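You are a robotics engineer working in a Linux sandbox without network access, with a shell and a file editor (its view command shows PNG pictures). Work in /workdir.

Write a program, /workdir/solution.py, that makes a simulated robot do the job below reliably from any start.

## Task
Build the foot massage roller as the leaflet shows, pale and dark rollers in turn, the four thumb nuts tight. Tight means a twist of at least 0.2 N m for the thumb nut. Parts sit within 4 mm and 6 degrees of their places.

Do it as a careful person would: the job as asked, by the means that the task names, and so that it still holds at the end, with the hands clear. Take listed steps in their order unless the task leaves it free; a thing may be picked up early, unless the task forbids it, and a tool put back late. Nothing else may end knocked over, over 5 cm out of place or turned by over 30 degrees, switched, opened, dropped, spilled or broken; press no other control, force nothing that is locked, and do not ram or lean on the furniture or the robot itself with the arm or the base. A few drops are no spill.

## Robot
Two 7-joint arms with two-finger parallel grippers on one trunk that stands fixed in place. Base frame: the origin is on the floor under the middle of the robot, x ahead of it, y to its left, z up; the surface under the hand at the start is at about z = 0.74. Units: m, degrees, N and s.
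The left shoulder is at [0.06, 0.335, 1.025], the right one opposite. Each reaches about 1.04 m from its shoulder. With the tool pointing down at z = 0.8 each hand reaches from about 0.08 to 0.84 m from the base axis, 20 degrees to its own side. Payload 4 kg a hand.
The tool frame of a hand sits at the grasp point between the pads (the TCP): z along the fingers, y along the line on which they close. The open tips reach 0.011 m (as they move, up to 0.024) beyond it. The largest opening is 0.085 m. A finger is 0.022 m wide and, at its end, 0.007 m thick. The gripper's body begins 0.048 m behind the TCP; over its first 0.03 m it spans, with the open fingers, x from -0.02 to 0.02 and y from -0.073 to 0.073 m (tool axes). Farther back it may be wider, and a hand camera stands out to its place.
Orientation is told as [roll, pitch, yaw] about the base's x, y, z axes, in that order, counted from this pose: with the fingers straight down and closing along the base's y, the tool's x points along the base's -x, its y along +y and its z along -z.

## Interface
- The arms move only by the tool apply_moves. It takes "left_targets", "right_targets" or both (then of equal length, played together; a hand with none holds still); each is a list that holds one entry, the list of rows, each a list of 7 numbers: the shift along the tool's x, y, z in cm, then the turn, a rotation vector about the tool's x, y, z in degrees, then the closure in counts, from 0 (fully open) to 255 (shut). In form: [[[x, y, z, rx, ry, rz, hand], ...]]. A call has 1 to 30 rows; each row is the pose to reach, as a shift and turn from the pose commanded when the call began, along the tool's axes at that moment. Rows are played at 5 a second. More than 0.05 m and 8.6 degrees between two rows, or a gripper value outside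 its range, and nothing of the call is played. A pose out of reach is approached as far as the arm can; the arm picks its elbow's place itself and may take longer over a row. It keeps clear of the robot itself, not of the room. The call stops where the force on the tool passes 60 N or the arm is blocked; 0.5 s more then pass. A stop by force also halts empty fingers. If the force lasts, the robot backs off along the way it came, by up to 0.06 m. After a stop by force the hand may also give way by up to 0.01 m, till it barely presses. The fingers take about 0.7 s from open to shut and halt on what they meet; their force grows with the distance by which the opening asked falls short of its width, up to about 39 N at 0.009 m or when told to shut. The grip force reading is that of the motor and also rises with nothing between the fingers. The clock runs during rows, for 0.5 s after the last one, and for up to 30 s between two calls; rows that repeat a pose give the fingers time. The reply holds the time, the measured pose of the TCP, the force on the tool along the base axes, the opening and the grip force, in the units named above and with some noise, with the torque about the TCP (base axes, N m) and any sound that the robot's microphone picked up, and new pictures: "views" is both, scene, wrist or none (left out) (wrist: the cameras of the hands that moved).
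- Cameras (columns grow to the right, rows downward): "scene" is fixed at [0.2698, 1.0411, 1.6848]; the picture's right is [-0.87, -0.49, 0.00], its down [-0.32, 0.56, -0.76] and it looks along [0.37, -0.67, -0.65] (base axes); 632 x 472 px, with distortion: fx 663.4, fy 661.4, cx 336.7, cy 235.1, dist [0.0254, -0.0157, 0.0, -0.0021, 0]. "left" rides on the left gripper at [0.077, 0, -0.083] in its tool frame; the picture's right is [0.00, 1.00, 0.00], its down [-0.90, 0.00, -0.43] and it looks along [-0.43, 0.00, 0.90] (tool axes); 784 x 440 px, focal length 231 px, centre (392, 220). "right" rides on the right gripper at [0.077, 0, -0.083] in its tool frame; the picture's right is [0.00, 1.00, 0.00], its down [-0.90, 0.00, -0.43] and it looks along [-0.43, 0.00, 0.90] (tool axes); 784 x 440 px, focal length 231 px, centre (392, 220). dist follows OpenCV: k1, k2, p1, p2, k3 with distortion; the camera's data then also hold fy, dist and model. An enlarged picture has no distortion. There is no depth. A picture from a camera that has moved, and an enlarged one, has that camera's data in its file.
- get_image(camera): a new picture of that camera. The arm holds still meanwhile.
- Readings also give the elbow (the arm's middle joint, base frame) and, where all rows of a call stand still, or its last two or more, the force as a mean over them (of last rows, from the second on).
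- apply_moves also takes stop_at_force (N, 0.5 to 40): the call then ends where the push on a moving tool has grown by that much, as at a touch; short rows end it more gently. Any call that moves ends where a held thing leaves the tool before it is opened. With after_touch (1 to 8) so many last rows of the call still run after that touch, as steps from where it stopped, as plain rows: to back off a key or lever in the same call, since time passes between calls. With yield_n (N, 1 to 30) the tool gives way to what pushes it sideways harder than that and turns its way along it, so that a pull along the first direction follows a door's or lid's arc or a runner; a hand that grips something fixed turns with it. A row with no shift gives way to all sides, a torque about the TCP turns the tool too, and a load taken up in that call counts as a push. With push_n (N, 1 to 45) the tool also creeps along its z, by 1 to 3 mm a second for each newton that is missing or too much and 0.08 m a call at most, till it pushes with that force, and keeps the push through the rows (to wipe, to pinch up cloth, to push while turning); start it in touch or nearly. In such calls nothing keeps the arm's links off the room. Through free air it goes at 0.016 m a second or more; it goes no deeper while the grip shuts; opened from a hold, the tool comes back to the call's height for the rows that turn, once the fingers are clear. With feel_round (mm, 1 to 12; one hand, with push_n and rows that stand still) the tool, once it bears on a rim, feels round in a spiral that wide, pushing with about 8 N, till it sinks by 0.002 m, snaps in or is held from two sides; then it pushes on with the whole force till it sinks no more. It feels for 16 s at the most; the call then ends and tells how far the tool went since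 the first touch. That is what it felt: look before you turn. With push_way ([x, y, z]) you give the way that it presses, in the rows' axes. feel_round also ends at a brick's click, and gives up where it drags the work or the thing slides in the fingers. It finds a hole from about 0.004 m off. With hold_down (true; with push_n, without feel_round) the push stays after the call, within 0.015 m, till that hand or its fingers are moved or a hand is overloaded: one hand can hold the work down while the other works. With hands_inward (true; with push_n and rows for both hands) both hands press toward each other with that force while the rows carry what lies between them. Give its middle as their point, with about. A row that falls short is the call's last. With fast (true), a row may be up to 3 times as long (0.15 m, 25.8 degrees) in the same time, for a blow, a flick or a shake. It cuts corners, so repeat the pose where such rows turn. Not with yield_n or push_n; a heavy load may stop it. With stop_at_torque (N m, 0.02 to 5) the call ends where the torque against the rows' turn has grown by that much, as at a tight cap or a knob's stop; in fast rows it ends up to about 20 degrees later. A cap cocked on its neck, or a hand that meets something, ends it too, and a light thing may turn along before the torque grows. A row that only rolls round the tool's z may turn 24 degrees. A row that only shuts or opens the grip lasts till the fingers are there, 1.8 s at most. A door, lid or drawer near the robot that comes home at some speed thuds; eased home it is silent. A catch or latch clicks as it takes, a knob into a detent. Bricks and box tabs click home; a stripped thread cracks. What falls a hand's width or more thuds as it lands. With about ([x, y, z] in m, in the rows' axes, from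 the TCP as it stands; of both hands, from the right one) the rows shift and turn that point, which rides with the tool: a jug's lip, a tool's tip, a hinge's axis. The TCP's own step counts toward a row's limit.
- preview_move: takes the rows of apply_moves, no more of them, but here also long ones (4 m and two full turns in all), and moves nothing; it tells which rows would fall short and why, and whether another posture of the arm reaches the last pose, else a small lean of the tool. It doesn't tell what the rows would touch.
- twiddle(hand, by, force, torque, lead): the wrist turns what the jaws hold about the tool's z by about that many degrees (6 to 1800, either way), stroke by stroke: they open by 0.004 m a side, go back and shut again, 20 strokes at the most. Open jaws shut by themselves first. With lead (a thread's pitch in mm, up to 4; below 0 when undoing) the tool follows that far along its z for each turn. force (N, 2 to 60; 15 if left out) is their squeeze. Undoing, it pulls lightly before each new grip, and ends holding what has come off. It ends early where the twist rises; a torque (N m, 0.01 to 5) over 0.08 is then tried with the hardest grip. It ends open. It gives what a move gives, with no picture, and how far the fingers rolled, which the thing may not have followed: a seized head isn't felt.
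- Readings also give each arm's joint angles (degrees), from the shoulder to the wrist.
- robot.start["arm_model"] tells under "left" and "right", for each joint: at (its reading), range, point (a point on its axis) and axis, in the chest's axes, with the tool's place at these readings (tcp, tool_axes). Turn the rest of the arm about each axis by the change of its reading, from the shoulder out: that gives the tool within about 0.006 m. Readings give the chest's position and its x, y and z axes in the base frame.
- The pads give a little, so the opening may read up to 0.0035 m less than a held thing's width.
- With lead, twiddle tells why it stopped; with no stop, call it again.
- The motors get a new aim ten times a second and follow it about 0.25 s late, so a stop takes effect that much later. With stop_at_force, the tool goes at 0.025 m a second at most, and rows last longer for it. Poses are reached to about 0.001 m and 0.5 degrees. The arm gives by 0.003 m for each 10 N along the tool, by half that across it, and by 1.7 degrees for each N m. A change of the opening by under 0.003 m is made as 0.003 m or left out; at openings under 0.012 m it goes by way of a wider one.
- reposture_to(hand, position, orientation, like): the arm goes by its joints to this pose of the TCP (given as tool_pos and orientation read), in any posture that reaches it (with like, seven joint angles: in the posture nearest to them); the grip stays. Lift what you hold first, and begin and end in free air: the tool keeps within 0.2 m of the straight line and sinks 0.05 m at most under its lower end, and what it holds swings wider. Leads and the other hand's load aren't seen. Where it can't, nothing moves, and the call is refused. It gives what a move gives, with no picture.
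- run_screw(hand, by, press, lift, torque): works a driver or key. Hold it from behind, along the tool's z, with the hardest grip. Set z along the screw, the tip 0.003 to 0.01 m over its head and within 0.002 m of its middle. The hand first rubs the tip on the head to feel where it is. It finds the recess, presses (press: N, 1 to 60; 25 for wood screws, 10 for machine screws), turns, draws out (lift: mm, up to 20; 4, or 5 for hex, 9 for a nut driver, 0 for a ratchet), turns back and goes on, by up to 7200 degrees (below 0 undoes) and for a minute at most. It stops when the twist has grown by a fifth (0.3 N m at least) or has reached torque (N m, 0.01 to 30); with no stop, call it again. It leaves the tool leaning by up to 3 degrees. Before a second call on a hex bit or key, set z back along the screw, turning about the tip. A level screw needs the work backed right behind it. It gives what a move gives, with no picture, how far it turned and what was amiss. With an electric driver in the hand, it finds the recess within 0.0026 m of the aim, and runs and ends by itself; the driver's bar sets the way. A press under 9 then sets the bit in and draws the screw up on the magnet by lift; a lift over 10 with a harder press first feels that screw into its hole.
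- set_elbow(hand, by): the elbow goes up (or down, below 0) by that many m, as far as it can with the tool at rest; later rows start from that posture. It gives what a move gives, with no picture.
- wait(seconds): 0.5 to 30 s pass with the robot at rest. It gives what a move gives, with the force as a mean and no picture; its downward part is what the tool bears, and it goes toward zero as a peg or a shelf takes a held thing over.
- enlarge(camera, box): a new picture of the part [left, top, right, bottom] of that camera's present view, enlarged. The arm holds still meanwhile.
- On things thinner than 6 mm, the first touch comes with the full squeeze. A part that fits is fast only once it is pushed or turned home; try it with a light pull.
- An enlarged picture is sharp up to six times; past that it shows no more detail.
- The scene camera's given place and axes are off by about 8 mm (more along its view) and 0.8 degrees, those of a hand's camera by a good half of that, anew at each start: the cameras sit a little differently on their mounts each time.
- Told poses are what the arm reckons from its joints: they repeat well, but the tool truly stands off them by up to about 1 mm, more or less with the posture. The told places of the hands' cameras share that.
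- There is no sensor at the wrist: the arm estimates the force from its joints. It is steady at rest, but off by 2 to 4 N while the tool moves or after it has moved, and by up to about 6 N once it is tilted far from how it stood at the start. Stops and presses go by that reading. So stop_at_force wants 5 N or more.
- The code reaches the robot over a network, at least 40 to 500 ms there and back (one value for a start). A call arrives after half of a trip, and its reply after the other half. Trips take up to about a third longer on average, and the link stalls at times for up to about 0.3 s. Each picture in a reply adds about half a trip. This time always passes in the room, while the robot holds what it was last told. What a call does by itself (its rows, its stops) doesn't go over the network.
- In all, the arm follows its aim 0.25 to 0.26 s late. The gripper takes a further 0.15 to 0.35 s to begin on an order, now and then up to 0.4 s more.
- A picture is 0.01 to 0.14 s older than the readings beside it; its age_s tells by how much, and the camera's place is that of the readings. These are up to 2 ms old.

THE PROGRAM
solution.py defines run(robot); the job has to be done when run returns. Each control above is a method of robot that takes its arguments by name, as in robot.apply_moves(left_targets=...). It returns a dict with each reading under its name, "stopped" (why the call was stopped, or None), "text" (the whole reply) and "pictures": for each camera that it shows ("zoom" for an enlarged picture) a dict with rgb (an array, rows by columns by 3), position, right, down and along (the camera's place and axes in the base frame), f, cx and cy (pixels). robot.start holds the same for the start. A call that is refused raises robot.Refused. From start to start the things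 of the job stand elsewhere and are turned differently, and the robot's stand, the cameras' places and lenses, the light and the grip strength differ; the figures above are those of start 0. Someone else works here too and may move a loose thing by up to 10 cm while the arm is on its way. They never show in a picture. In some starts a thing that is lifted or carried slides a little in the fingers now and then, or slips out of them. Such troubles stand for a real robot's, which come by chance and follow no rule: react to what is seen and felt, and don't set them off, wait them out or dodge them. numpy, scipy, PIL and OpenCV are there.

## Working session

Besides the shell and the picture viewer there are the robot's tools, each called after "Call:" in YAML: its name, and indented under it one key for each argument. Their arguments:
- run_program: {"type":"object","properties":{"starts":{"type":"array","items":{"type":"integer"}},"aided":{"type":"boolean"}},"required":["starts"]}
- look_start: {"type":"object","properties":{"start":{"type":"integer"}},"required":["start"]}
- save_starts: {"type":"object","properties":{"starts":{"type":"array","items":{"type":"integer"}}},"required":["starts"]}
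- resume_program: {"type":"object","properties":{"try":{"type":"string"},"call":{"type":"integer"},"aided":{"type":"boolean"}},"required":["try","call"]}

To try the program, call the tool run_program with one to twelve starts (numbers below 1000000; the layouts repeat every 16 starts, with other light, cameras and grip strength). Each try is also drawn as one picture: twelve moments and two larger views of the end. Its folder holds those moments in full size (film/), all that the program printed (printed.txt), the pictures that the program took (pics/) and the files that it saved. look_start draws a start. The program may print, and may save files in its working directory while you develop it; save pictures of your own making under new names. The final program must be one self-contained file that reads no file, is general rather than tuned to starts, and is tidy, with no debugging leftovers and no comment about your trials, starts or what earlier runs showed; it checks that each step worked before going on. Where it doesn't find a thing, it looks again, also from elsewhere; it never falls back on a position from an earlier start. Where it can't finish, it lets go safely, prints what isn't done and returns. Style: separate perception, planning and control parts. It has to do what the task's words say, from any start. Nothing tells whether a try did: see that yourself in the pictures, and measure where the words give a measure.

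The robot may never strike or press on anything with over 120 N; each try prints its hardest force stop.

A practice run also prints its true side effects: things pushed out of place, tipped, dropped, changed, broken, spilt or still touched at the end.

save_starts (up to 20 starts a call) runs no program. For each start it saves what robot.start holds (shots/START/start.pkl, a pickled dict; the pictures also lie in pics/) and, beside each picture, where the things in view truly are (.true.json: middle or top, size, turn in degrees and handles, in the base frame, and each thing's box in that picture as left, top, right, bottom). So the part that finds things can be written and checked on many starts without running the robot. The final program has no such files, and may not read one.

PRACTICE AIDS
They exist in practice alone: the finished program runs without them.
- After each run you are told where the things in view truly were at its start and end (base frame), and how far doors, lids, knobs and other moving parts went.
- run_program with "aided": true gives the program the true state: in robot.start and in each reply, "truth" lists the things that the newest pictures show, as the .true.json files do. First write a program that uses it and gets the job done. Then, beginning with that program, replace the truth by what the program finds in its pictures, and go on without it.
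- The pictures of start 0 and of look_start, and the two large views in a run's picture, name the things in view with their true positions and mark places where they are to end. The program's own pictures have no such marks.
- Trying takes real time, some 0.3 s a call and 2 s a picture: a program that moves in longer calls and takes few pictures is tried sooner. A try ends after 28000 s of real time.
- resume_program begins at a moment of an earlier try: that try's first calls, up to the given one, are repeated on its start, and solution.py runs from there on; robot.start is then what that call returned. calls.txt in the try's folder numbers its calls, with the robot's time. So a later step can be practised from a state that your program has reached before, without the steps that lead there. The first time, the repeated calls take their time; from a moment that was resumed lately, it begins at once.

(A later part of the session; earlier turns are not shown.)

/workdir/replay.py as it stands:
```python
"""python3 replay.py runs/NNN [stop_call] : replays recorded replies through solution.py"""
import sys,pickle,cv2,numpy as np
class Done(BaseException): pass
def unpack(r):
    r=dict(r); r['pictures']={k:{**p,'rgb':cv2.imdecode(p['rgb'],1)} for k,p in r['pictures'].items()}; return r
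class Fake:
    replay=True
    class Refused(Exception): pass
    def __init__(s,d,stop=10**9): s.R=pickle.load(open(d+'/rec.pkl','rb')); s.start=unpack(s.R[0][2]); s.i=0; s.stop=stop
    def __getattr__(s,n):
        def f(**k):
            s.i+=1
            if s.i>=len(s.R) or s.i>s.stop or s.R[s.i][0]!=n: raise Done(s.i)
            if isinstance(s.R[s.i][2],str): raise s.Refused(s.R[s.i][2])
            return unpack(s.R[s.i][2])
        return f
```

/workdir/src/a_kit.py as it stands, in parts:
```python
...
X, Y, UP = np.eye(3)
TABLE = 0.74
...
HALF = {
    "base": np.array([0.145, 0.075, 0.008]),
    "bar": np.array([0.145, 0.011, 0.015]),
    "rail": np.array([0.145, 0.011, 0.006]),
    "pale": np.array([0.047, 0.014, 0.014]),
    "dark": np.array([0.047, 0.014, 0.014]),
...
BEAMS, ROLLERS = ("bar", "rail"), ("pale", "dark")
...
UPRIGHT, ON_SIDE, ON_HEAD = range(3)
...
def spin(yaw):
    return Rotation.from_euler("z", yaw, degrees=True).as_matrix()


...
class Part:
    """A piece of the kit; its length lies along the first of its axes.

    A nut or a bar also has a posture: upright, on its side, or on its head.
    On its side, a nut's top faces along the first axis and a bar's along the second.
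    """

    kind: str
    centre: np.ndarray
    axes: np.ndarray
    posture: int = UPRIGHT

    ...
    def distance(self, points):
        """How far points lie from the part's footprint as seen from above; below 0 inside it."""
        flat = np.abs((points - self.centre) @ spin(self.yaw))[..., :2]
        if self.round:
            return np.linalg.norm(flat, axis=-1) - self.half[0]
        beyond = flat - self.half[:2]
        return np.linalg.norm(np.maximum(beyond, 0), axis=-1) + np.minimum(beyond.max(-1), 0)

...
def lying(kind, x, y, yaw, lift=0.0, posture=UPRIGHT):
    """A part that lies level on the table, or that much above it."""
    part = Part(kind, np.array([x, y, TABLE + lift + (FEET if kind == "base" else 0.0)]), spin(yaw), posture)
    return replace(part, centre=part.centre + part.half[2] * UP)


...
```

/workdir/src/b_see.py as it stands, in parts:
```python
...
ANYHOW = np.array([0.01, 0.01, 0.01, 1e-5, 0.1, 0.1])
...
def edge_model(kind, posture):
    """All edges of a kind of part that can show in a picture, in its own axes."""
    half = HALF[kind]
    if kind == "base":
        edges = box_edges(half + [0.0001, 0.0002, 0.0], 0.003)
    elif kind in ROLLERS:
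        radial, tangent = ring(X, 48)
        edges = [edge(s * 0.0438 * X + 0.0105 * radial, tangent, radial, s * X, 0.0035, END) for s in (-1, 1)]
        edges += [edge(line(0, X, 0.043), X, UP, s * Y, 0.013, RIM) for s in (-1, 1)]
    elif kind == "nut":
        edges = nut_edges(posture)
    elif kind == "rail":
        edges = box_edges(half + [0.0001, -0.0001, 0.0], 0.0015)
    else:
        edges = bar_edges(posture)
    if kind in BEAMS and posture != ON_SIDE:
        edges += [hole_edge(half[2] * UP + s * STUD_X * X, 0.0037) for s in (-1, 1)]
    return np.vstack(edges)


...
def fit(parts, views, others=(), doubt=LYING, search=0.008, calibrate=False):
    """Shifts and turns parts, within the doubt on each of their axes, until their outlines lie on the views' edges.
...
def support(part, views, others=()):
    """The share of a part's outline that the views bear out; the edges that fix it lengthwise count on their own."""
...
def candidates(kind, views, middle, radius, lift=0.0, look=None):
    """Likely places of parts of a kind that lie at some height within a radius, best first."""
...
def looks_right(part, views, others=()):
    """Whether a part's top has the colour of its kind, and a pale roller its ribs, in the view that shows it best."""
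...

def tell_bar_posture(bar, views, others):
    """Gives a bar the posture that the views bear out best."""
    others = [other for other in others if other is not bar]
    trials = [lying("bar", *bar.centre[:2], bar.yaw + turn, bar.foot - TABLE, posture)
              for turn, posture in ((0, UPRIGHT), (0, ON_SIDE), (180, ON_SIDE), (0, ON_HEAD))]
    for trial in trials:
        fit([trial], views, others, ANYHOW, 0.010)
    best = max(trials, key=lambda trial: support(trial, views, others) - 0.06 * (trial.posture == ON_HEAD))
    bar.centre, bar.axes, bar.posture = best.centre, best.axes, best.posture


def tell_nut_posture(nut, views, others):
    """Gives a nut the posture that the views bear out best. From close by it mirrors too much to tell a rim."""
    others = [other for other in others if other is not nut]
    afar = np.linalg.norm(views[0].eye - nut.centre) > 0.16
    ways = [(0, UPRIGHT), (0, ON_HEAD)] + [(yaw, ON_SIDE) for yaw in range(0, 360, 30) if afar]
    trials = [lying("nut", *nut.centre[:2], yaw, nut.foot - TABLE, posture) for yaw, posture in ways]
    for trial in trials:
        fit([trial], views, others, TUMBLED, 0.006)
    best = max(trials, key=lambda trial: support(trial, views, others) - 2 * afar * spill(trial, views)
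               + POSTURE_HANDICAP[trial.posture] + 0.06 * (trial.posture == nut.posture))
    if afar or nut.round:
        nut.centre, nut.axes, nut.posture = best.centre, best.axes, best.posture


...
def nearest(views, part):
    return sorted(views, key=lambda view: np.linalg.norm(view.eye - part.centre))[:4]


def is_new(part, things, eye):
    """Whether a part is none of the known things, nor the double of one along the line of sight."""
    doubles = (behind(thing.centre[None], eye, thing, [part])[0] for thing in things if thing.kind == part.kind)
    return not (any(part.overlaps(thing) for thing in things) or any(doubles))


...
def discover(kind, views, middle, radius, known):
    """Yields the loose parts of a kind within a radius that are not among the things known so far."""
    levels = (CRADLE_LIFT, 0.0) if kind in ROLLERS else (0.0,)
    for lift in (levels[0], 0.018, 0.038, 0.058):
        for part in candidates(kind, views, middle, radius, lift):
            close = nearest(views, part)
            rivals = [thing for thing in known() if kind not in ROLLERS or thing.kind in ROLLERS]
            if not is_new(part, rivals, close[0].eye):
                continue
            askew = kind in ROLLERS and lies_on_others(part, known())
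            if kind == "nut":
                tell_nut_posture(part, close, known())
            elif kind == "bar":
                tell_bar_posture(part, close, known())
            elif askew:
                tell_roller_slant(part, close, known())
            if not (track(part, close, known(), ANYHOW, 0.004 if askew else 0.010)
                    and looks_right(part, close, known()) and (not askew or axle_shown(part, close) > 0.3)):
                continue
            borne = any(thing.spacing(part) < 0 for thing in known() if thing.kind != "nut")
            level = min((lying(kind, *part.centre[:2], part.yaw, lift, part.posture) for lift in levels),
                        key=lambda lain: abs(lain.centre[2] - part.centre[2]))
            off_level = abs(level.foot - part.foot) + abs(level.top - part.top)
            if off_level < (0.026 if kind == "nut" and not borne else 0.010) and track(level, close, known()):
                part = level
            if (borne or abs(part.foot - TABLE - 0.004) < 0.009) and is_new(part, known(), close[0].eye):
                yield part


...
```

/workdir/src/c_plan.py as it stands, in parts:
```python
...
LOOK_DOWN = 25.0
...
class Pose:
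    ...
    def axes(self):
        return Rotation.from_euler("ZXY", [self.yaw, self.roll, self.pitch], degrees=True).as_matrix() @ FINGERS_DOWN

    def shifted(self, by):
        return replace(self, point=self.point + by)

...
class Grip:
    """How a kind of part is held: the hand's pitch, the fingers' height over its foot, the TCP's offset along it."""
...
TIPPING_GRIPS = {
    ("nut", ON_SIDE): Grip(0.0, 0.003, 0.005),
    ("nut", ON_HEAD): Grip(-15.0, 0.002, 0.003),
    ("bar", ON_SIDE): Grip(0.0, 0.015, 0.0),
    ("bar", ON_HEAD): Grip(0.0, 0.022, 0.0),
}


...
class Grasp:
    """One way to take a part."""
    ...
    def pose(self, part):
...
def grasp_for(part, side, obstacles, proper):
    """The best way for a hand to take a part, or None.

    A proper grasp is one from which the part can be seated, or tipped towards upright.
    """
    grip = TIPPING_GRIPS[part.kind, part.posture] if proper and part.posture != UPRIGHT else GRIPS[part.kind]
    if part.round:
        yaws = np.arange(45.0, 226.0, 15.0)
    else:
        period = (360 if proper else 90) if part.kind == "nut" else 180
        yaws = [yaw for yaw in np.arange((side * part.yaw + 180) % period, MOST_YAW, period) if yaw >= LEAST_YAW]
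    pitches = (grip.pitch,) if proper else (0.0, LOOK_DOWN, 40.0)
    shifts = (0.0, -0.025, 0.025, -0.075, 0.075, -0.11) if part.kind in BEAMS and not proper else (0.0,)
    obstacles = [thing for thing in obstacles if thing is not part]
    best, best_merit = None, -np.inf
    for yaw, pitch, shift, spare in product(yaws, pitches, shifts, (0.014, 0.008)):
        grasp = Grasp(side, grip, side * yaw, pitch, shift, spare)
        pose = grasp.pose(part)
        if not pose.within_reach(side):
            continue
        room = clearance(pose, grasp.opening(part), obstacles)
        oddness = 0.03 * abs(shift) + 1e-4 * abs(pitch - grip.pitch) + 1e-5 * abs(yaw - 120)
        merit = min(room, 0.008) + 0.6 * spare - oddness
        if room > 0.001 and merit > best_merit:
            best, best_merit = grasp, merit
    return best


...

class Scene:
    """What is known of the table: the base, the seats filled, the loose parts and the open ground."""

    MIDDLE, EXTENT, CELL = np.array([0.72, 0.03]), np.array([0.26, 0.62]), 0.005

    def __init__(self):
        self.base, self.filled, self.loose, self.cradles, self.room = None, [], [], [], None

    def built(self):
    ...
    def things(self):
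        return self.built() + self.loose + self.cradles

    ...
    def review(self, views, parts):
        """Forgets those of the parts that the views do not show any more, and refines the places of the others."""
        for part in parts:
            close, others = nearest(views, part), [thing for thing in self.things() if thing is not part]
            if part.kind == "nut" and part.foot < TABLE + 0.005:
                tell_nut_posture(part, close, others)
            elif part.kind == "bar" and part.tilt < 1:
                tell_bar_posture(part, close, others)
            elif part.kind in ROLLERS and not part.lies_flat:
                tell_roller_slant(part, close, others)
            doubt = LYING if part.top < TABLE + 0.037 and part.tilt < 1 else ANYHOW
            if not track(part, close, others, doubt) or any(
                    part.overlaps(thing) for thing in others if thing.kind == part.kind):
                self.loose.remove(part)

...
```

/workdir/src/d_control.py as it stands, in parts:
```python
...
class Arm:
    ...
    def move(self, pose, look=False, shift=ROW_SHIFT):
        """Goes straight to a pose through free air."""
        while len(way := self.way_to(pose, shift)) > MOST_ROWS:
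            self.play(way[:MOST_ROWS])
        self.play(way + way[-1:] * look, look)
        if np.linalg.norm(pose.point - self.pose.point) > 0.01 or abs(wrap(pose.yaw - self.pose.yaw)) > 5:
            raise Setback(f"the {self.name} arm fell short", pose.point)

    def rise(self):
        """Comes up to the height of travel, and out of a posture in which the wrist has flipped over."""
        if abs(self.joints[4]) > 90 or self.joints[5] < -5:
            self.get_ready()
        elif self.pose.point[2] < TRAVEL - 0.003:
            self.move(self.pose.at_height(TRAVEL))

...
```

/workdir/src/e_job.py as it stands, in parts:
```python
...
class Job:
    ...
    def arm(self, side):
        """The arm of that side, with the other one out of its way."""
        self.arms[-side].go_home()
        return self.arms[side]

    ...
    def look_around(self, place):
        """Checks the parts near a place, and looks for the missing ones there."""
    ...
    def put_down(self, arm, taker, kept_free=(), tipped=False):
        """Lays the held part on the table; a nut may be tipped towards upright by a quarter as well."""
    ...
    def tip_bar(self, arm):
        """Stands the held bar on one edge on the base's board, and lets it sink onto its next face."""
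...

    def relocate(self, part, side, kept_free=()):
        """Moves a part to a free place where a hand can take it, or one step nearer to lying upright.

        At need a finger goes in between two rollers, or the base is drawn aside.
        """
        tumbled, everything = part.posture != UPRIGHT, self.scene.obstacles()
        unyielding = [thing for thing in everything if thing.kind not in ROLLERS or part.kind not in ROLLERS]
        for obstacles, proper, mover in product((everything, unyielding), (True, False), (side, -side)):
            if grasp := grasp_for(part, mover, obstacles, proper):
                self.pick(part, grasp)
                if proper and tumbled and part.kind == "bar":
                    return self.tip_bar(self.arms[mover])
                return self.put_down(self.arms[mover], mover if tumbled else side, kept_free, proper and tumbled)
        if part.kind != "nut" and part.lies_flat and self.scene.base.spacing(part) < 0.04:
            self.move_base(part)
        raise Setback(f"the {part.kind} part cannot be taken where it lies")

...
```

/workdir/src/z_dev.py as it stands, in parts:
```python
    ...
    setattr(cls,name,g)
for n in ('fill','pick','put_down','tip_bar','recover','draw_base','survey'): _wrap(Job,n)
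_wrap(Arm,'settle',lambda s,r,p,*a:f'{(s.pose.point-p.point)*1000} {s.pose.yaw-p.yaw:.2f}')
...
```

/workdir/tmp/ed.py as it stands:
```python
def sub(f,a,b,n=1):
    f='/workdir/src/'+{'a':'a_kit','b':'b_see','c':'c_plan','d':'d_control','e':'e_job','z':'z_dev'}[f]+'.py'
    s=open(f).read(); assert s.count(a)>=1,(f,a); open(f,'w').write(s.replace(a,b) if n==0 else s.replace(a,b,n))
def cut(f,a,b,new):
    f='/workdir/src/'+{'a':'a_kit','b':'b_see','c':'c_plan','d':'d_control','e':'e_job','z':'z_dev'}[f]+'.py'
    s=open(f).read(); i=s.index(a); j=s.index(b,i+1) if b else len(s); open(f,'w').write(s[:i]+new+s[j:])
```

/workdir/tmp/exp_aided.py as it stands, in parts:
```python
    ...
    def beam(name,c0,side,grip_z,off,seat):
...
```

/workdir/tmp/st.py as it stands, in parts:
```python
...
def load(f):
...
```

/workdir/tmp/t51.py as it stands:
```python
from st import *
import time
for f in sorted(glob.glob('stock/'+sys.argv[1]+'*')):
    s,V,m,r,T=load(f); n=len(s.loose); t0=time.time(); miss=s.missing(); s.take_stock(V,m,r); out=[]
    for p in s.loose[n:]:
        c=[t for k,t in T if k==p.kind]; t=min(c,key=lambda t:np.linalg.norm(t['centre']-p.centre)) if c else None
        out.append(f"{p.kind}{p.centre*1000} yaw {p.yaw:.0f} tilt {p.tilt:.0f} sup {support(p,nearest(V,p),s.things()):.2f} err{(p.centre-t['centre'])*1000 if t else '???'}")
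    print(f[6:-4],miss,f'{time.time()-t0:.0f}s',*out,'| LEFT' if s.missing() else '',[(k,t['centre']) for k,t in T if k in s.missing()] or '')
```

```bash
cd /workdir/runs; f(){ grep -E "DROPPED|recover|(discover|review) $2| fill |put_down|draw_base| pick $2|FAIL|apply_m" 045_start$1/log.txt | sed 's/Grasp.*grip=Grip([^)]*),//; s/np.float64//; s/moved.*px [0-9.]*//' | cut -c1-125 | awk "/DROPPED $3/{f=1} f" | head -n $4; }; echo 202; f 202 rail "far rail" 16; echo 207; f 207 rail "far rail" 32; echo 209; f 209 rail "near rail" 10; echo 211; f 211 pale "pale roller in notch 5" 60 | grep -vE "apply_m|put_down" | head -20
```

```text
202
#452 t950 DROPPED far rail 7 13
#453 t951 recover the rail part slipped out
#468 t988   review rail ok [750.4 460.1 746. ] tilt 0.0 sup 0.99  err[0.4 1.1 0. ] dyaw -0.1 truetilt 0
#488 t1063 fill far rail
#492 t1085 pick rail[750.4 460.1 746. ] -13  yaw=(166.8912713823183), pitch=25.0, shift=0.0, spare=0.014)
#493 t1088   pick rail ok [749.8 460.6 746. ] tilt 0.0 sup 1.00  err[-0.2  1.6  0. ] dyaw -0.3 truetilt 0
#494 t1090   pick rail ok [749.2 460.3 746. ] tilt 0.0 sup 1.00  err[-0.8  1.3  0. ] dyaw -0.3 truetilt 0
#495 t1092     apply_m {'stop_at_force': 12} z 0.7682 F [-1.5, -2.7, 3.0] gap 0.0363 
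#495 t1092   pick rail ok [749.2 460.5 746. ] tilt 0.0 sup 1.00  err[-0.8  1.5  0. ] dyaw -0.4 truetilt 0
#499 t1096   pick rail ok [749.2 460.9 746. ] tilt 0.0 sup 0.90  err[-0.8  1.9  0. ] dyaw -0.2 truetilt 0
#505 t1108     apply_m {'stop_at_force': 9} z 0.8383 F [-1.2, 0.3, 1.8] gap 0.022 stopped in row 5 (left hand): the force on 
#506 t1110     apply_m {'stop_at_force': 9} z 0.8382 F [-2.1, -0.5, 2.9] gap 0.022 stopped in row 4 (left hand): the force on
#507 t1114     apply_m {'push_n': 6} z 0.8353 F [-0.3, -1.8, 4.3] gap 0.022 
#508 t1133     apply_m {'push_n': 6, 'feel_round': 3} z 0.8271 F [4.6, -0.2, 7.0] gap 0.022  the left tool went since the fir
#509 t1150     apply_m {'push_n': 6, 'feel_round': 3} z 0.8256 F [0.6, -3.6, 7.1] gap 0.022  the left tool went since the fir
#510 t1167     apply_m {'push_n': 6, 'feel_round': 3} z 0.8247 F [-2.3, 2.6, 7.9] gap 0.022  the left tool went since the fir
207
#418 t802 DROPPED far rail 12 13
#419 t803 recover the rail part slipped out
#434 t835   review rail ok [681.8 457.3 746. ] tilt 0.0 sup 0.96  err[-1.2  1.3  0. ] dyaw 0.5 truetilt 0
#454 t902 fill far rail
#458 t924 pick rail[681.8 457.3 746. ] -12  yaw=(168.47351668651797), pitch=25.0, shift=0.0, spare=0.014)
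#459 t928   pick rail ok [681.6 456.7 746. ] tilt 0.0 sup 1.00  err[-1.4  0.7  0. ] dyaw 0.4 truetilt 0
#460 t929   pick rail ok [681.9 456.8 746. ] tilt 0.0 sup 1.00  err[-1.1  0.8  0. ] dyaw 0.4 truetilt 0
#461 t931     apply_m {'stop_at_force': 12} z 0.7686 F [0.8, -0.9, -1.3] gap 0.0364 
#461 t931   pick rail ok [681.6 456.9 746. ] tilt 0.0 sup 1.00  err[-1.4  0.9  0. ] dyaw 0.4 truetilt 0
#465 t936   pick rail ok [681.7 456.8 746. ] tilt 0.0 sup 0.99  err[-1.3  0.8  0. ] dyaw 0.4 truetilt 0
#472 t946     apply_m {'stop_at_force': 9} z 0.8451 F [1.9, 0.0, -0.6] gap 0.022 stopped in row 4 (left hand): the force on t
#473 t950     apply_m {'push_n': 6} z 0.8445 F [3.2, 0.7, 5.4] gap 0.022 
#474 t967     apply_m {'push_n': 6, 'feel_round': 3} z 0.8444 F [4.0, 1.1, 6.2] gap 0.022  the left tool went since the first
#475 t984     apply_m {'push_n': 6, 'feel_round': 3} z 0.8432 F [5.1, 0.4, 3.4] gap 0.022  the left tool went since the first
#476 t1001     apply_m {'push_n': 6, 'feel_round': 3} z 0.8426 F [5.1, 0.4, 5.1] gap 0.022  the left tool went since the firs
#477 t1017     apply_m {'push_n': 6, 'feel_round': 3} z 0.8351 F [1.4, -0.7, -2.5] gap 0.022 stopped in row 2 (left hand): it
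#477 t1017 recover the rail part does not go down into its seat
#478 t1018 put_down left 
#481 t1028     apply_m {'stop_at_force': 9} z 0.7681 F [0.8, -1.2, 2.4] gap 0.022 
#487 t1037   discover rail ok [694.8  50.  808.9] tilt 0.5 sup 0.62  err[-1.2  1.   2.9] dyaw 0.2 truetilt 57
#487 t1037 fill far rail
#490 t1047 pick rail[694.8  50.  808.9] -90  yaw=(90.18981592331477), pitch=25.0, shift=0.0, spare=0.014)
#491 t1048   pick rail FAIL [695.1  49.  808.8] tilt 0.5 sup 0.48  err[-0.9 -0.   2.8] dyaw 0.1 truetilt 57
#492 t1049   pick rail FAIL [695.9  48.7 808.8] tilt 0.5 sup 0.45  err[-0.1 -0.3  2.8] dyaw -0.1 truetilt 57
#493 t1051     apply_m {'stop_at_force': 12} z 0.8314 F [-0.5, 0.0, -2.0] gap 0.0367 
#493 t1051   pick rail FAIL [695.   49.2 808.8] tilt 0.5 sup 0.45  err[-1.   0.2  2.8] dyaw 0.1 truetilt 57
#497 t1054 recover the fingers did not shut on the rail part
#503 t1064   review rail ok [694.7  50.1 811.3] tilt 0.4 sup 0.55  err[-3.3  1.1  5.3] dyaw 0.2 truetilt 72
#503 t1064 fill far rail
#506 t1071 pick rail[694.7  50.1 811.3] -90  yaw=(90.22852232030836), pitch=25.0, shift=0.0, spare=0.014)
#507 t1073   pick rail ok [695.   50.5 811.3] tilt 0.4 sup 0.61  err[-3.   1.5  5.3] dyaw 0.3 truetilt 72
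#508 t1074   pick rail FAIL [694.8  51.9 811.4] tilt 0.4 sup 0.45  err[-3.2  2.9  5.4] dyaw 0.2 truetilt 72
209
#418 t837 DROPPED near rail 12 14
#419 t838 recover the rail part slipped out
#425 t848   discover rail ok [573.8  86.3 755. ] tilt 0.3 sup 0.76  err[ 4.8 -0.7  4. ] dyaw 0.2 truetilt 90
#425 t848   discover rail ok [573.8  86.3 755.1] tilt 0.3 sup 0.76  err[ 4.8 -0.7  4.1] dyaw 0.2 truetilt 90
#444 t911   discover rail ok [573.   86.4 751.9] tilt 1.5 sup 0.72  err[ 4.  -0.6  0.9] dyaw 0.1 truetilt 90
#444 t911   discover rail ok [573.6  86.3 755. ] tilt 0.3 sup 0.74  err[ 4.6 -0.7  4. ] dyaw 0.3 truetilt 90
#454 t946 fill near rail
#458 t969   inspect base FAIL [650.9  60.5 750. ] tilt 0.0 sup 0.31  err[ 0.9 -0.5  0. ] dyaw 0.1 truetilt 0
#458 t969 recover the base is not where it was
#481 t1042   discover rail ok [572.7  86.3 750.1] tilt 2.1 sup 0.72  err[ 3.7 -0.7 -0.9] dyaw -0.1 truetilt 90
211
#276 t677 DROPPED pale roller in notch 5 3 6
#277 t678 recover the pale part slipped out
#282 t688   discover pale ok [ 660.2 -107.8  754.5] tilt 1.3 sup 0.70  err[ 0.2  0.2 -0.5] dyaw -0.2 truetilt 34
#282 t688   discover pale ok [ 660.3 -108.   754. ] tilt 0.0 sup 0.68  err[ 0.3 -0.  -1. ] dyaw -0.6 truetilt 34
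#282 t688 fill pale roller in notch 5
#285 t697   inspect base FAIL [650.6  61.  750. ] tilt 0.0 sup 0.41  err[-0.4  1.   0. ] dyaw 0.0 truetilt 0
#285 t697 recover the base is not where it was
#290 t710 fill pale roller in notch 5
#343 t829 draw_base base[640.  80. 750.] -90
#344 t832   draw_base base ok [650.9  60.5 750. ] tilt 0.0 sup 0.56  err[-0.1  0.5  0. ] dyaw -0.2 truetilt 0
#346 t839   draw_base base ok [650.8  60.3 750. ] tilt 0.0 sup 0.56  err[-0.2  0.3  0. ] dyaw -0.1 truetilt 0
#354 t857 recover the pale part cannot be taken where it lies
#364 t883   review pale ok [ 660.  -107.4  754. ] tilt 0.0 sup 0.81  err[ 0.   0.6 -1. ] dyaw 0.0 truetilt 34
#364 t883 fill pale roller in notch 5
#368 t897 draw_base base[640.  80. 750.] -90
#369 t900   draw_base base ok [640.9  79.3 750. ] tilt 0.0 sup 1.00  err[0.9 0.3 0. ] dyaw 0.4 truetilt 0
#371 t906   draw_base base ok [641.2  79.4 750. ] tilt 0.0 sup 1.00  err[1.2 0.4 0. ] dyaw 0.3 truetilt 0
#379 t926 recover the pale part cannot be taken where it lies
#389 t953   review pale ok [ 660.1 -107.1  754. ] tilt 0.0 sup 0.77  err[ 0.1  0.9 -1. ] dyaw -0.1 truetilt 34
#389 t953 fill pale roller in notch 5
```

```bash
cd /workdir/tmp; cat t52.py; cat ../runs/0{30,39,40}_*/printed.txt | sed 's/^[^:]*: //' | sed 's/stopped in row.*hand)//' | cut -c1-70 | sort | uniq -c | sort -rn | grep -v clock
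```

```text
import glob,pickle,re,numpy as np
n=0
for f in sorted(glob.glob('/workdir/runs/0[1-4]*/log.txt')):
    if '/043' in f: continue
    L=open(f).read().split('\n'); n+=any('fill far bar' in l for l in L[:140]) and any('fill far right nut' in l for l in L)
    S=[(i,l) for i,l in enumerate(L) if 'recover' in l and ('slipped out' in l or 'left the tool' in l)]
    if not S: continue
    try: R=[r for r in pickle.load(open(f.replace('log.txt','rec.pkl'),'rb')) if not isinstance(r[2],str)]
    except Exception: continue
    for i,l in S:
        k=int(l.split()[0][1:]); h='left' if 'left_targets' in R[k][1] else 'right'
        j=k
        while j>0 and not (R[j][2][h+'_gripper_force']<5 and j<k-1): j-=1
        p0=np.array(R[j+1][2][h+'_tool_pos']); p=np.array(R[k][2][h+'_tool_pos']); q=np.array(R[k-1][2][h+'_tool_pos'])
        print(f[14:26],l.split('recover the ')[1][:9],'calls since grip',k-j-1,'at',p.round(2),'flat way',round(np.linalg.norm((p-p0)[:2]),2),'dt',round(R[k][2]['clock']-R[j+1][2]['clock'],1))
print(n,'whole runs')
     35 The foot massage roller is built.
     10 the fingers met something at a stud
      8 the nut part slipped out
      6 the nut part is not where it was
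      5 the rail part slipped out
      5 the bar part is not where it was
      3 the pale part slipped out
      3 the far rail does not sit in its place
      3 the bar part slipped out
      1 the rail part is not where it was
      1 the nut has slid in the fingers
      1 the left arm stopped: : the held thing left the tool; the commanded po
      1 the left arm fell short
      1 the dark part slipped out
      1 near left nut, far right nut, near right nut.
```

```bash
cd /workdir/tmp; sed -i "s#if '/043' in f: continue#if any(x in f for x in ('/043','/044','/045')): continue#" t52.py; timeout 550 python3 t52.py
```

```text
015_start153 pale part calls since grip 1 at [ 0.74 -0.29  0.86] flat way 0.0 dt 1.8
015_start153 pale part calls since grip 1 at [ 0.74 -0.29  0.85] flat way 0.0 dt 1.5
017_start160 pale part calls since grip 1 at [ 0.71 -0.17  0.86] flat way 0.0 dt 1.8
017_start162 rail part calls since grip 1 at [0.8  0.38 0.86] flat way 0.0 dt 2.0
017_start162 rail part calls since grip 1 at [0.81 0.38 0.86] flat way 0.0 dt 2.0
017_start162 nut part  calls since grip 1 at [0.54 0.07 0.84] flat way 0.0 dt 1.7
017_start164 nut part  calls since grip 2 at [0.56 0.06 0.78] flat way 0.0 dt 1.6
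017_start166 nut part  calls since grip 1 at [ 0.55 -0.    0.84] flat way 0.0 dt 1.4
017_start166 nut part  calls since grip 2 at [ 0.55 -0.01  0.86] flat way 0.0 dt 2.4
017_start167 bar part  calls since grip 1 at [0.71 0.32 0.84] flat way 0.0 dt 1.9
017_start167 nut part  calls since grip 1 at [0.55 0.06 0.86] flat way 0.0 dt 2.0
018_start167 nut part  calls since grip -1 at [ 0.48 -0.45  1.  ] flat way 0.0 dt -1.5
019_start167 nut part  calls since grip -1 at [ 0.48 -0.45  1.  ] flat way 0.0 dt -1.5
020_start162 nut part  calls since grip -1 at [ 0.48 -0.45  1.  ] flat way 0.0 dt -1.4
021_start162 nut part  calls since grip -1 at [ 0.48 -0.45  1.  ] flat way 0.0 dt -1.4
022_start162 nut part  calls since grip -1 at [ 0.48 -0.45  1.  ] flat way 0.0 dt -1.4
023_start168 dark part calls since grip 1 at [ 0.78 -0.38  0.86] flat way 0.0 dt 2.0
023_start174 nut part  calls since grip 2 at [0.55 0.03 0.78] flat way 0.05 dt 3.4
023_start174 nut part  calls since grip 2 at [0.56 0.04 0.78] flat way 0.01 dt 3.5
023_start174 rail part calls since grip 2 at [0.73 0.32 0.86] flat way 0.07 dt 3.8
023_start175 bar part  calls since grip 1 at [0.73 0.33 0.86] flat way 0.0 dt 2.0
023_start175 bar part  calls since grip 1 at [0.73 0.33 0.85] flat way 0.0 dt 1.7
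023_start175 dark part calls since grip 1 at [ 0.67 -0.3   0.85] flat way 0.0 dt 1.7
023_start175 dark part calls since grip 1 at [ 0.7  -0.35  0.86] flat way 0.0 dt 1.8
023_start177 dark part calls since grip 2 at [ 0.71 -0.33  0.86] flat way 0.01 dt 2.6
025_start178 bar part  calls since grip 2 at [0.67 0.23 0.86] flat way 0.1 dt 3.2
025_start183 rail part calls since grip 1 at [0.76 0.39 0.84] flat way 0.0 dt 1.5
025_start186 pale part calls since grip 1 at [ 0.77 -0.27  0.85] flat way 0.0 dt 1.6
025_start187 bar part  calls since grip 1 at [0.74 0.27 0.86] flat way 0.0 dt 2.1
025_start187 rail part calls since grip 1 at [0.9  0.42 0.85] flat way 0.0 dt 2.2
026_start178 bar part  calls since grip -1 at [ 0.48 -0.45  1.  ] flat way 0.0 dt -1.4
026_start178 bar part  calls since grip 1 at [0.69 0.28 0.84] flat way 0.0 dt 1.6
030_start190 rail part calls since grip 2 at [0.72 0.27 0.86] flat way 0.2 dt 4.1
030_start192 nut part  calls since grip 2 at [ 0.54 -0.05  0.78] flat way 0.15 dt 3.1
030_start193 rail part calls since grip 1 at [0.79 0.39 0.86] flat way 0.0 dt 2.2
030_start194 nut part  calls since grip 2 at [ 0.54 -0.14  0.79] flat way 0.09 dt 2.7
030_start198 rail part calls since grip 2 at [0.78 0.31 0.86] flat way 0.12 dt 3.2
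036_start178 bar part  calls since grip -1 at [ 0.48 -0.45  1.  ] flat way 0.0 dt -1.4
037_start178 bar part  calls since grip -1 at [ 0.48 -0.45  1.  ] flat way 0.0 dt -1.4
038_start167 nut part  calls since grip -1 at [ 0.48 -0.45  1.  ] flat way 0.0 dt -1.5
039_start203 bar part  calls since grip 1 at [0.74 0.27 0.86] flat way 0.0 dt 1.9
039_start205 nut part  calls since grip 1 at [0.61 0.08 0.78] flat way 0.0 dt 1.2
039_start206 nut part  calls since grip 2 at [0.55 0.22 0.78] flat way 0.07 dt 2.9
039_start209 rail part calls since grip 1 at [0.79 0.39 0.86] flat way 0.0 dt 1.8
039_start211 pale part calls since grip 1 at [ 0.69 -0.15  0.86] flat way 0.0 dt 2.3
039_start212 nut part  calls since grip 1 at [0.55 0.06 0.79] flat way 0.0 dt 1.1
039_start213 bar part  calls since grip 1 at [0.75 0.26 0.85] flat way 0.0 dt 1.7
039_start213 nut part  calls since grip 5 at [0.62 0.25 0.86] flat way 0.05 dt 5.7
039_start213 nut part  calls since grip 1 at [0.62 0.24 0.86] flat way 0.0 dt 1.7
042_start203 pale part calls since grip 2 at [0.65 0.03 0.86] flat way 0.24 dt 3.9
042_start203 rail part calls since grip 1 at [0.76 0.38 0.84] flat way 0.0 dt 1.5
042_start212 nut part  calls since grip 1 at [0.55 0.06 0.78] flat way 0.0 dt 1.2
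53 whole runs
```

```bash
cd /workdir/tmp; python3 - <<'E'
from ed import *
sub('c','''    obstacles = [thing for thing in obstacles if thing is not part]
    best, best_merit = None, -np.inf
    for yaw, pitch, shift, spare in product(yaws, pitches, shifts, (0.014, 0.008)):
        grasp = Grasp(side, grip, side * yaw, pitch, shift, spare)
''','''    lifts = (0.0, 0.0075) if part.kind in ROLLERS and not proper else (0.0,)
    obstacles = [thing for thing in obstacles if thing is not part]
    best, best_merit = None, -np.inf
    for yaw, pitch, shift, lift, spare in product(yaws, pitches, shifts, lifts, (0.014, 0.008)):
        grasp = Grasp(side, replace(grip, rise=grip.rise + lift), side * yaw, pitch, shift, spare)
''')
sub('c','oddness = 0.03 * abs(shift) + 1e-4','oddness = 0.03 * abs(shift) + 1.5 * lift + 1e-4')
E
(timeout 560 python3 grab.py 045_start202 045_start207 & timeout 560 python3 grab.py 045_start204 045_start209 045_start208; wait); ls stock | grep 045
```

```text
045_start202_147.pkl
045_start202_198.pkl
045_start202_310.pkl
045_start202_352.pkl
045_start202_373.pkl
045_start202_416.pkl
045_start202_459.pkl
045_start202_468.pkl
045_start202_478.pkl
045_start202_488.pkl
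045_start202_520.pkl
045_start202_529.pkl
045_start202_539.pkl
045_start202_549.pkl
045_start202_557.pkl
045_start202_566.pkl
045_start202_576.pkl
045_start202_586.pkl
045_start202_594.pkl
045_start202_603.pkl
045_start202_613.pkl
045_start202_623.pkl
045_start202_631.pkl
045_start202_640.pkl
045_start202_650.pkl
045_start202_660.pkl
045_start202_668.pkl
045_start202_677.pkl
045_start202_687.pkl
045_start202_697.pkl
045_start204_156.pkl
045_start204_208.pkl
045_start204_257.pkl
045_start204_308.pkl
045_start204_317.pkl
045_start204_368.pkl
045_start204_423.pkl
045_start204_466.pkl
045_start204_475.pkl
045_start204_512.pkl
045_start204_56.pkl
045_start207_155.pkl
045_start207_209.pkl
045_start207_269.pkl
045_start207_313.pkl
045_start207_369.pkl
045_start207_425.pkl
045_start207_434.pkl
045_start207_444.pkl
045_start207_454.pkl
045_start207_487.pkl
045_start208_141.pkl
045_start208_197.pkl
045_start208_250.pkl
045_start208_365.pkl
045_start208_421.pkl
045_start208_466.pkl
045_start208_520.pkl
045_start209_157.pkl
045_start209_213.pkl
045_start209_255.pkl
045_start209_307.pkl
045_start209_329.pkl
045_start209_386.pkl
045_start209_425.pkl
045_start209_434.pkl
045_start209_444.pkl
045_start209_454.pkl
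045_start209_462.pkl
045_start209_471.pkl
045_start209_481.pkl
045_start209_491.pkl
045_start209_499.pkl
045_start209_508.pkl
045_start209_518.pkl
045_start209_528.pkl
045_start209_536.pkl
045_start209_545.pkl
045_start209_555.pkl
045_start209_565.pkl
045_start209_573.pkl
045_start209_582.pkl
045_start209_592.pkl
045_start209_602.pkl
045_start209_610.pkl
045_start209_619.pkl
045_start209_629.pkl
045_start209_639.pkl
045_start209_95.pkl
```

```bash
cd /workdir/tmp; (cd stock; rm 045_start202_{5,6}??.pkl 045_start209_{4[6-9],5?,6?}?.pkl); cat > t58.py <<'E'
from st import *
rows=[]
for c in sys.argv[1:]:
    s,V,m,r,T=load(f'stock/{c}.pkl'); t=[t for k,t in T if k=='rail'][0]; print(c,{k:v for k,v in t.items() if k in('centre','yaw','tilt')})
    p=Part('rail',np.array(t['centre']),spin(t['yaw'])); W=nearest(V,p); ims=[]
    for lift in (0,0.018,0.038,0.058):
        for q in candidates('rail',V,m,r,lift):
            if np.linalg.norm(q.centre-p.centre)<0.12:
                a=(q.centre-p.centre)*1000; new=is_new(q,s.things(),W[0].eye); fit([q],W,s.things(),ANYHOW,0.010); print('  ',lift,a,new,'->',(q.centre-p.centre)*1000,f'{q.yaw:.0f} tilt {q.tilt:.0f} sup {support(q,W,s.things()):.2f}',looks_right(q,W,s.things()),is_new(q,s.things(),W[0].eye))
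    for v in W[:2]: ims.append(np.clip(v.rgb,0,255).astype(np.uint8)[:380,:,::-1])
    rows.append(np.hstack(ims))
cv2.imwrite('a.png',np.vstack(rows))
E
python3 t58.py 045_start202_459 045_start207_425 045_start209_425
```

```text
045_start202_459 {'centre': [0.699, 0.177, 0.799], 'yaw': -58.0, 'tilt': 90}
   0.018 [  2.   11.5 -35. ] False -> [  1.1   9.4 -34.9] -57 tilt 0 sup 0.31 True False
   0.038 [ -2.    6.5 -15. ] False -> [-1.2 -0.6 -0.1] -57 tilt 2 sup 0.33 True True
   0.058 [-1.  -2.3  5. ] True -> [-3.5 -1.6  4.2] -58 tilt 0 sup 0.45 True True
045_start207_425 {'centre': [0.693, 0.044, 0.808], 'yaw': -89.0, 'tilt': 90}
   0.038 [ -1.6   1.5 -24. ] False -> [  1.7   2.8 -21.6] -89 tilt 0 sup 0.27 True False
   0.058 [ 0.4  1.5 -4. ] True -> [ 1.4 -0.6 -7. ] -90 tilt 2 sup 0.35 True True
045_start209_425 {'centre': [0.569, 0.087, 0.751], 'yaw': -90.0, 'tilt': 90}
   0 [ 0.   0.3 -5. ] True -> [ 4.8 -0.7  4. ] -90 tilt 0 sup 0.76 True False
   0.018 [ 2.  -1.7 13. ] True -> [ 4.8 -0.7  4.1] -90 tilt 0 sup 0.76 True False
```

View /workdir/tmp/a.png

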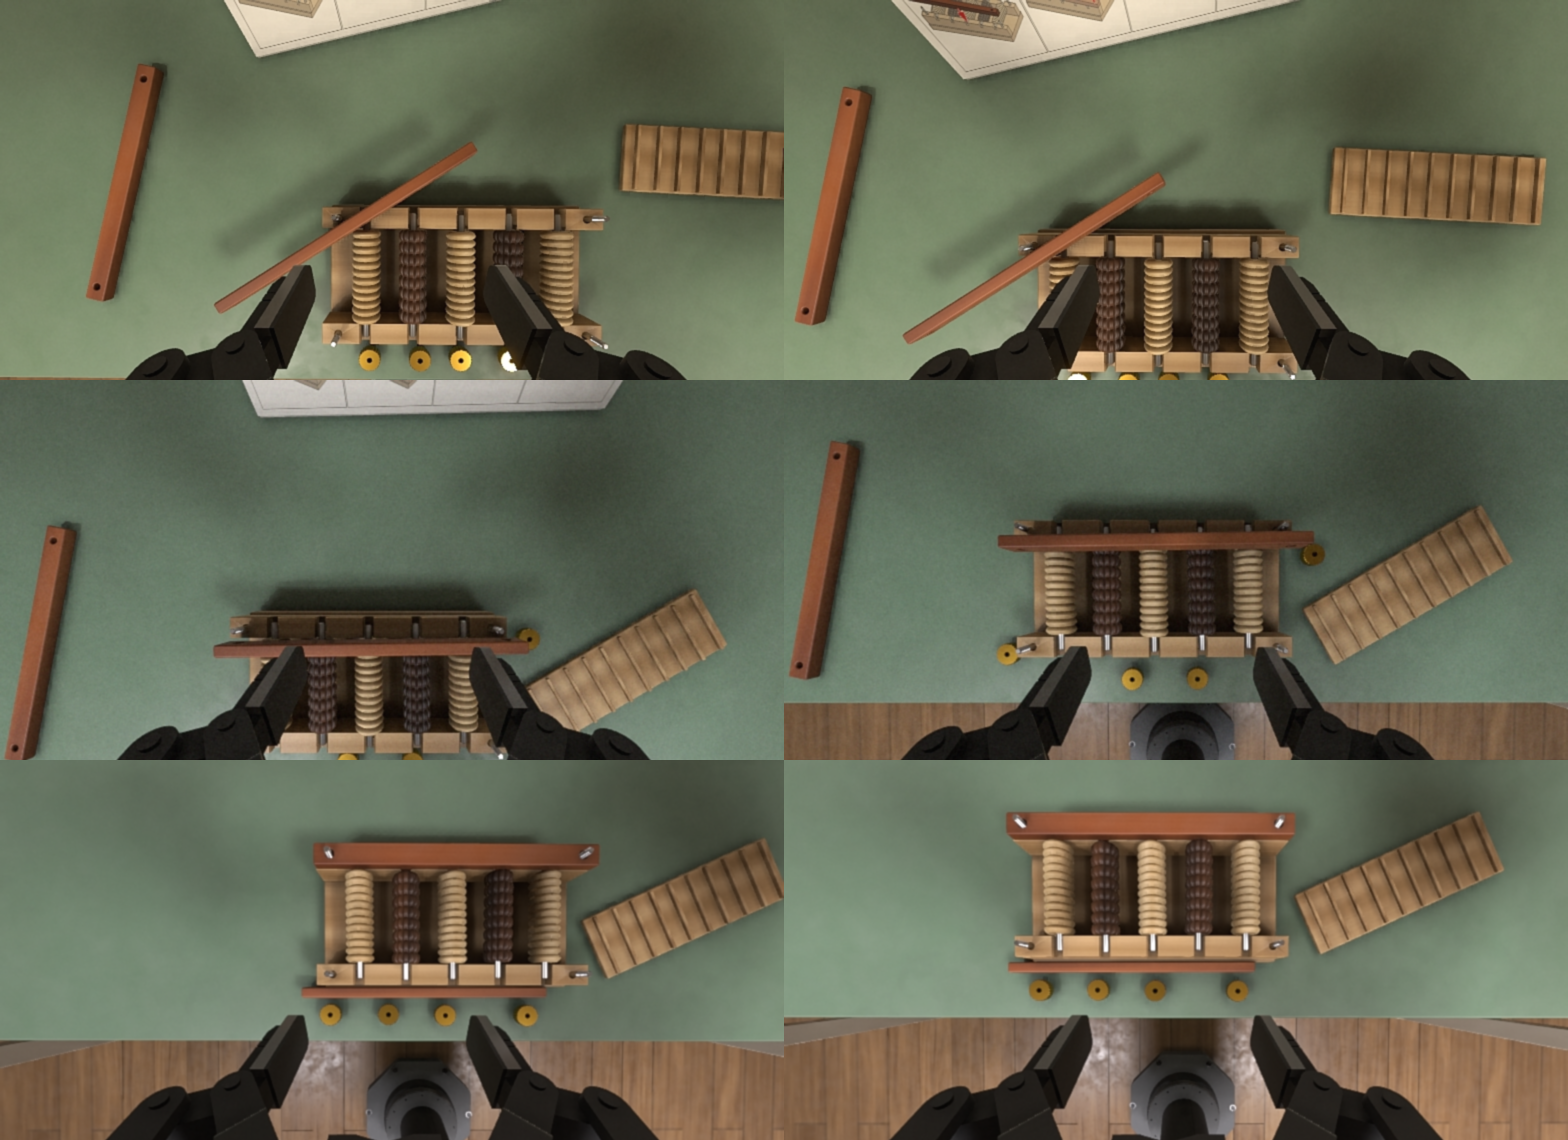

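```bash
cd /workdir/tmp; python3 - <<'E'
from ed import *
sub('a','''    A nut or a bar also has a posture: upright, on its side, or on its head.''','''    A nut, bar or rail also has a posture: upright, on its side, or on its head.''')
sub('b','''    half = HALF[kind]
    if kind == "base":''','''    half = lying(kind, 0, 0, 0, posture=posture).half
    if kind == "base":''')
cut('b','def tell_bar_posture','def tell_nut_posture','''def tell_beam_posture(beam, views, others):
    """Gives a bar or rail the posture that the views bear out best."""
    others = [other for other in others if other is not beam]
    ways = [(0, UPRIGHT), (0, ON_SIDE)] + [(180, ON_SIDE), (0, ON_HEAD)] * (beam.kind == "bar")
    trials = [lying(beam.kind, *beam.centre[:2], beam.yaw + turn, beam.foot - TABLE, posture) for turn, posture in ways]
    for trial in trials:
        fit([trial], views, others, ANYHOW, 0.010)
    best = max(trials, key=lambda trial: support(trial, views, others) - 0.06 * (trial.posture == ON_HEAD))
    beam.centre, beam.axes, beam.posture = best.centre, best.axes, best.posture


''')
sub('b','''            elif kind == "bar":
                tell_bar_posture(''','''            elif kind in BEAMS:
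                tell_beam_posture(''')
sub('c','''            elif part.kind == "bar" and part.tilt < 1:
                tell_bar_posture(''','''            elif part.kind in BEAMS and part.tilt < 1:
                tell_beam_posture(''')
sub('z','tell_bar_posture','tell_beam_posture',0)
sub('c','''    ("bar", ON_HEAD): Grip(0.0, 0.022, 0.0),
''','''    ("bar", ON_HEAD): Grip(0.0, 0.022, 0.0),
    ("rail", ON_SIDE): Grip(LOOK_DOWN, 0.008, 0.0),
''')
sub('c','''class Scene:''','''def toppling_pose(pose, rail, obstacles):
    """Where an open hand over a rail on its edge goes to push it over, to the side with more room."""
    ends = [pose.shifted(0.028 * way * rail.axes[:, 1]) for way in (-1, 1)]
    return max(ends, key=lambda end: min(thing.distance(end.point) for thing in obstacles if thing is not rail))


class Scene:''')
sub('e','''    def relocate(''','''    def topple_rail(self, arm):
        """Sets the held rail on its edge on the table, and pushes it over with one finger."""
        self.put_down(arm, arm.side)
        rail = self.scene.loose[-1]
        arm.opening = 0.04
        arm.move(arm.pose.shifted((0.016 - TIPPING_GRIPS["rail", ON_SIDE].rise) * UP), shift=0.002)
        arm.move(toppling_pose(arm.pose, rail, self.scene.obstacles()), shift=0.003)
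        self.scene.loose.remove(rail)
        arm.rise()
        self.look_around(rail.centre)

    def relocate(''')
sub('e','''                if proper and tumbled and part.kind == "bar":
                    return self.tip_bar(self.arms[mover])
''','''                if proper and tumbled and part.kind in BEAMS:
                    return (self.tip_bar if part.kind == "bar" else self.topple_rail)(self.arms[mover])
''')
sub('z',"'tip_bar',","'tip_bar','topple_rail',")
E
python3 t51.py 04 2>&1 | grep -E "rail|bar|Error|line" &
cat > t59.py <<'E'
from st import *
# posture of every known beam in the stock cases
for f in sorted(glob.glob('stock/045*')):
    s,V,m,r,T=load(f); out=[]
    for p in [p for p in s.things() if p.kind=='rail']:
        W=nearest(V,p)
        if np.linalg.norm((W[0].eye-p.centre)[:2])>0.2: continue
        O=[o for o in s.things() if o is not p]; sc=[]
        for po in (0,1):
            t=lying('rail',*p.centre[:2],p.yaw,p.foot-TABLE,po); fit([t],W,O,ANYHOW,0.010); sc.append(support(t,W,O))
        out.append(f"z{p.centre[2]:.3f} {sc[0]:.2f}/{sc[1]:.2f}")
    if out: print(f[10:-4],*out,end=' | ')
E
python3 t59.py; wait
```

```text
start202_147 z0.746 0.99/0.75 | start202_468 z0.746 0.99/0.66 | start202_478 z0.746 0.95/0.67 | start202_488 z0.746 0.99/0.73 | start204_317 z0.746 0.97/0.63 z0.746 1.00/0.70 | start204_466 z0.794 0.62/0.98 | start204_475 z0.794 0.68/0.05 | start204_512 z0.794 0.78/0.50 | start207_155 z0.746 1.00/0.84 | start207_434 z0.746 0.95/0.62 | start207_444 z0.746 0.82/0.49 | start207_454 z0.746 0.99/0.63 | start207_487 z0.746 0.91/0.62 | start208_141 z0.746 0.98/0.68 | start208_520 z0.794 0.68/1.00 | start209_157 z0.746 0.99/0.75 | start209_425 z0.794 0.73/1.00 | start209_434 z0.794 0.74/1.00 | start209_444 z0.794 0.78/1.00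 | start209_454 z0.794 0.81/0.60 | start209_95 z0.746 0.94/0.55 z0.746 0.96/0.59 | 042_start203_395 ['rail'] 1s rail[743.4 379.1 746. ] yaw -2 tilt 0 sup 0.82 err[-0.6  0.1  0. ]  
043_start204_341 ['rail'] 4s | LEFT [('rail', [0.709, 0.027, 0.807])]
043_start208_85 ['bar'] 1s bar[715.8 224.7 755. ] yaw -3 tilt 0 sup 0.95 err[0.8 0.7 0. ]  
043_start209_112 ['bar'] 1s bar[729.5 262.4 755. ] yaw 0 tilt 0 sup 0.99 err[0.5 0.4 0. ]  
045_start202_459 ['rail'] 5s rail[699.8 178.2 798.2] yaw -58 tilt 0 sup 0.98 err[ 0.8  1.2 -0.8]  
045_start202_468 ['rail'] 13s rail[699.7 177.9 797.9] yaw -58 tilt 0 sup 0.99 err[ 0.7  0.9 -1.1]  
045_start202_478 ['rail'] 14s rail[699.8 177.9 798.2] yaw -58 tilt 0 sup 0.95 err[ 0.8  0.9 -0.8]  
045_start202_488 ['rail'] 15s rail[699.3 177.7 796.4] yaw -58 tilt 0 sup 0.94 err[ 0.3  0.7 -2.6]  
045_start204_423 ['rail'] 4s rail[718.7  37.7 815.6] yaw -89 tilt 0 sup 0.90 err[-0.3  0.7 -0.4]  
045_start204_466 ['rail'] 4s | LEFT [('rail', [0.631, 0.176, 0.788])]
045_start204_475 ['rail'] 13s rail[630.6 176.5 788.5] yaw -59 tilt 16 sup 0.78 err[-0.4  0.5  0.5]  
045_start204_512 ['rail'] 1s rail[655.9 229.9 746. ] yaw -0 tilt 0 sup 0.90 err[-1.1  0.9  0. ]  
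045_start207_425 ['rail'] 5s rail[692.6  45.7 807.1] yaw -89 tilt 0 sup 0.89 err[-0.4  1.7 -0.9]  
045_start207_434 ['rail'] 7s rail[692.3  44.9 806.2] yaw -89 tilt 0 sup 0.97 err[-0.7  0.9 -1.8]  
045_start207_444 ['rail'] 14s rail[693.1  45.1 806.4] yaw -89 tilt 0 sup 0.93 err[ 0.1  1.1 -1.6]  
045_start207_454 ['rail'] 14s rail[692.1  44.8 806.5] yaw -89 tilt 0 sup 0.91 err[-0.9  0.8 -1.5]  
045_start207_487 ['rail'] 5s rail[694.8  50.  809.2] yaw -90 tilt 1 sup 0.63 err[-1.2  1.   3.2]  
045_start208_466 ['rail'] 1s rail[742.  232.3 746. ] yaw -58 tilt 0 sup 0.98 err[ 1.   1.3 -0. ]  
045_start208_520 ['rail'] 4s rail[590.4  94.2 809.1] yaw -83 tilt 3 sup 0.98 err[ 0.4  1.2 -0.9]  
045_start209_386 ['rail'] 4s rail[749.4  91.3 781.4] yaw -60 tilt 13 sup 0.80 err[ 0.4  0.3 -0.6]  
045_start209_425 ['rail'] 1s rail[568.9  86.4 751. ] yaw -90 tilt 0 sup 0.85 err[-0.1 -0.6 -0. ]  
045_start209_434 ['rail'] 10s | LEFT [('rail', [0.569, 0.087, 0.751])]
045_start209_444 ['rail'] 3s rail[568.7  86.3 751. ] yaw -90 tilt 0 sup 0.93 err[-0.3 -0.7 -0. ]  
045_start209_454 ['rail'] 10s | LEFT [('rail', [0.569, 0.087, 0.751])]
045_start209_95 ['bar'] 1s bar[656.7 256.9 755. ] yaw 1 tilt 0 sup 0.99 err[ 0.7 -0.1 -0. ]  
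```

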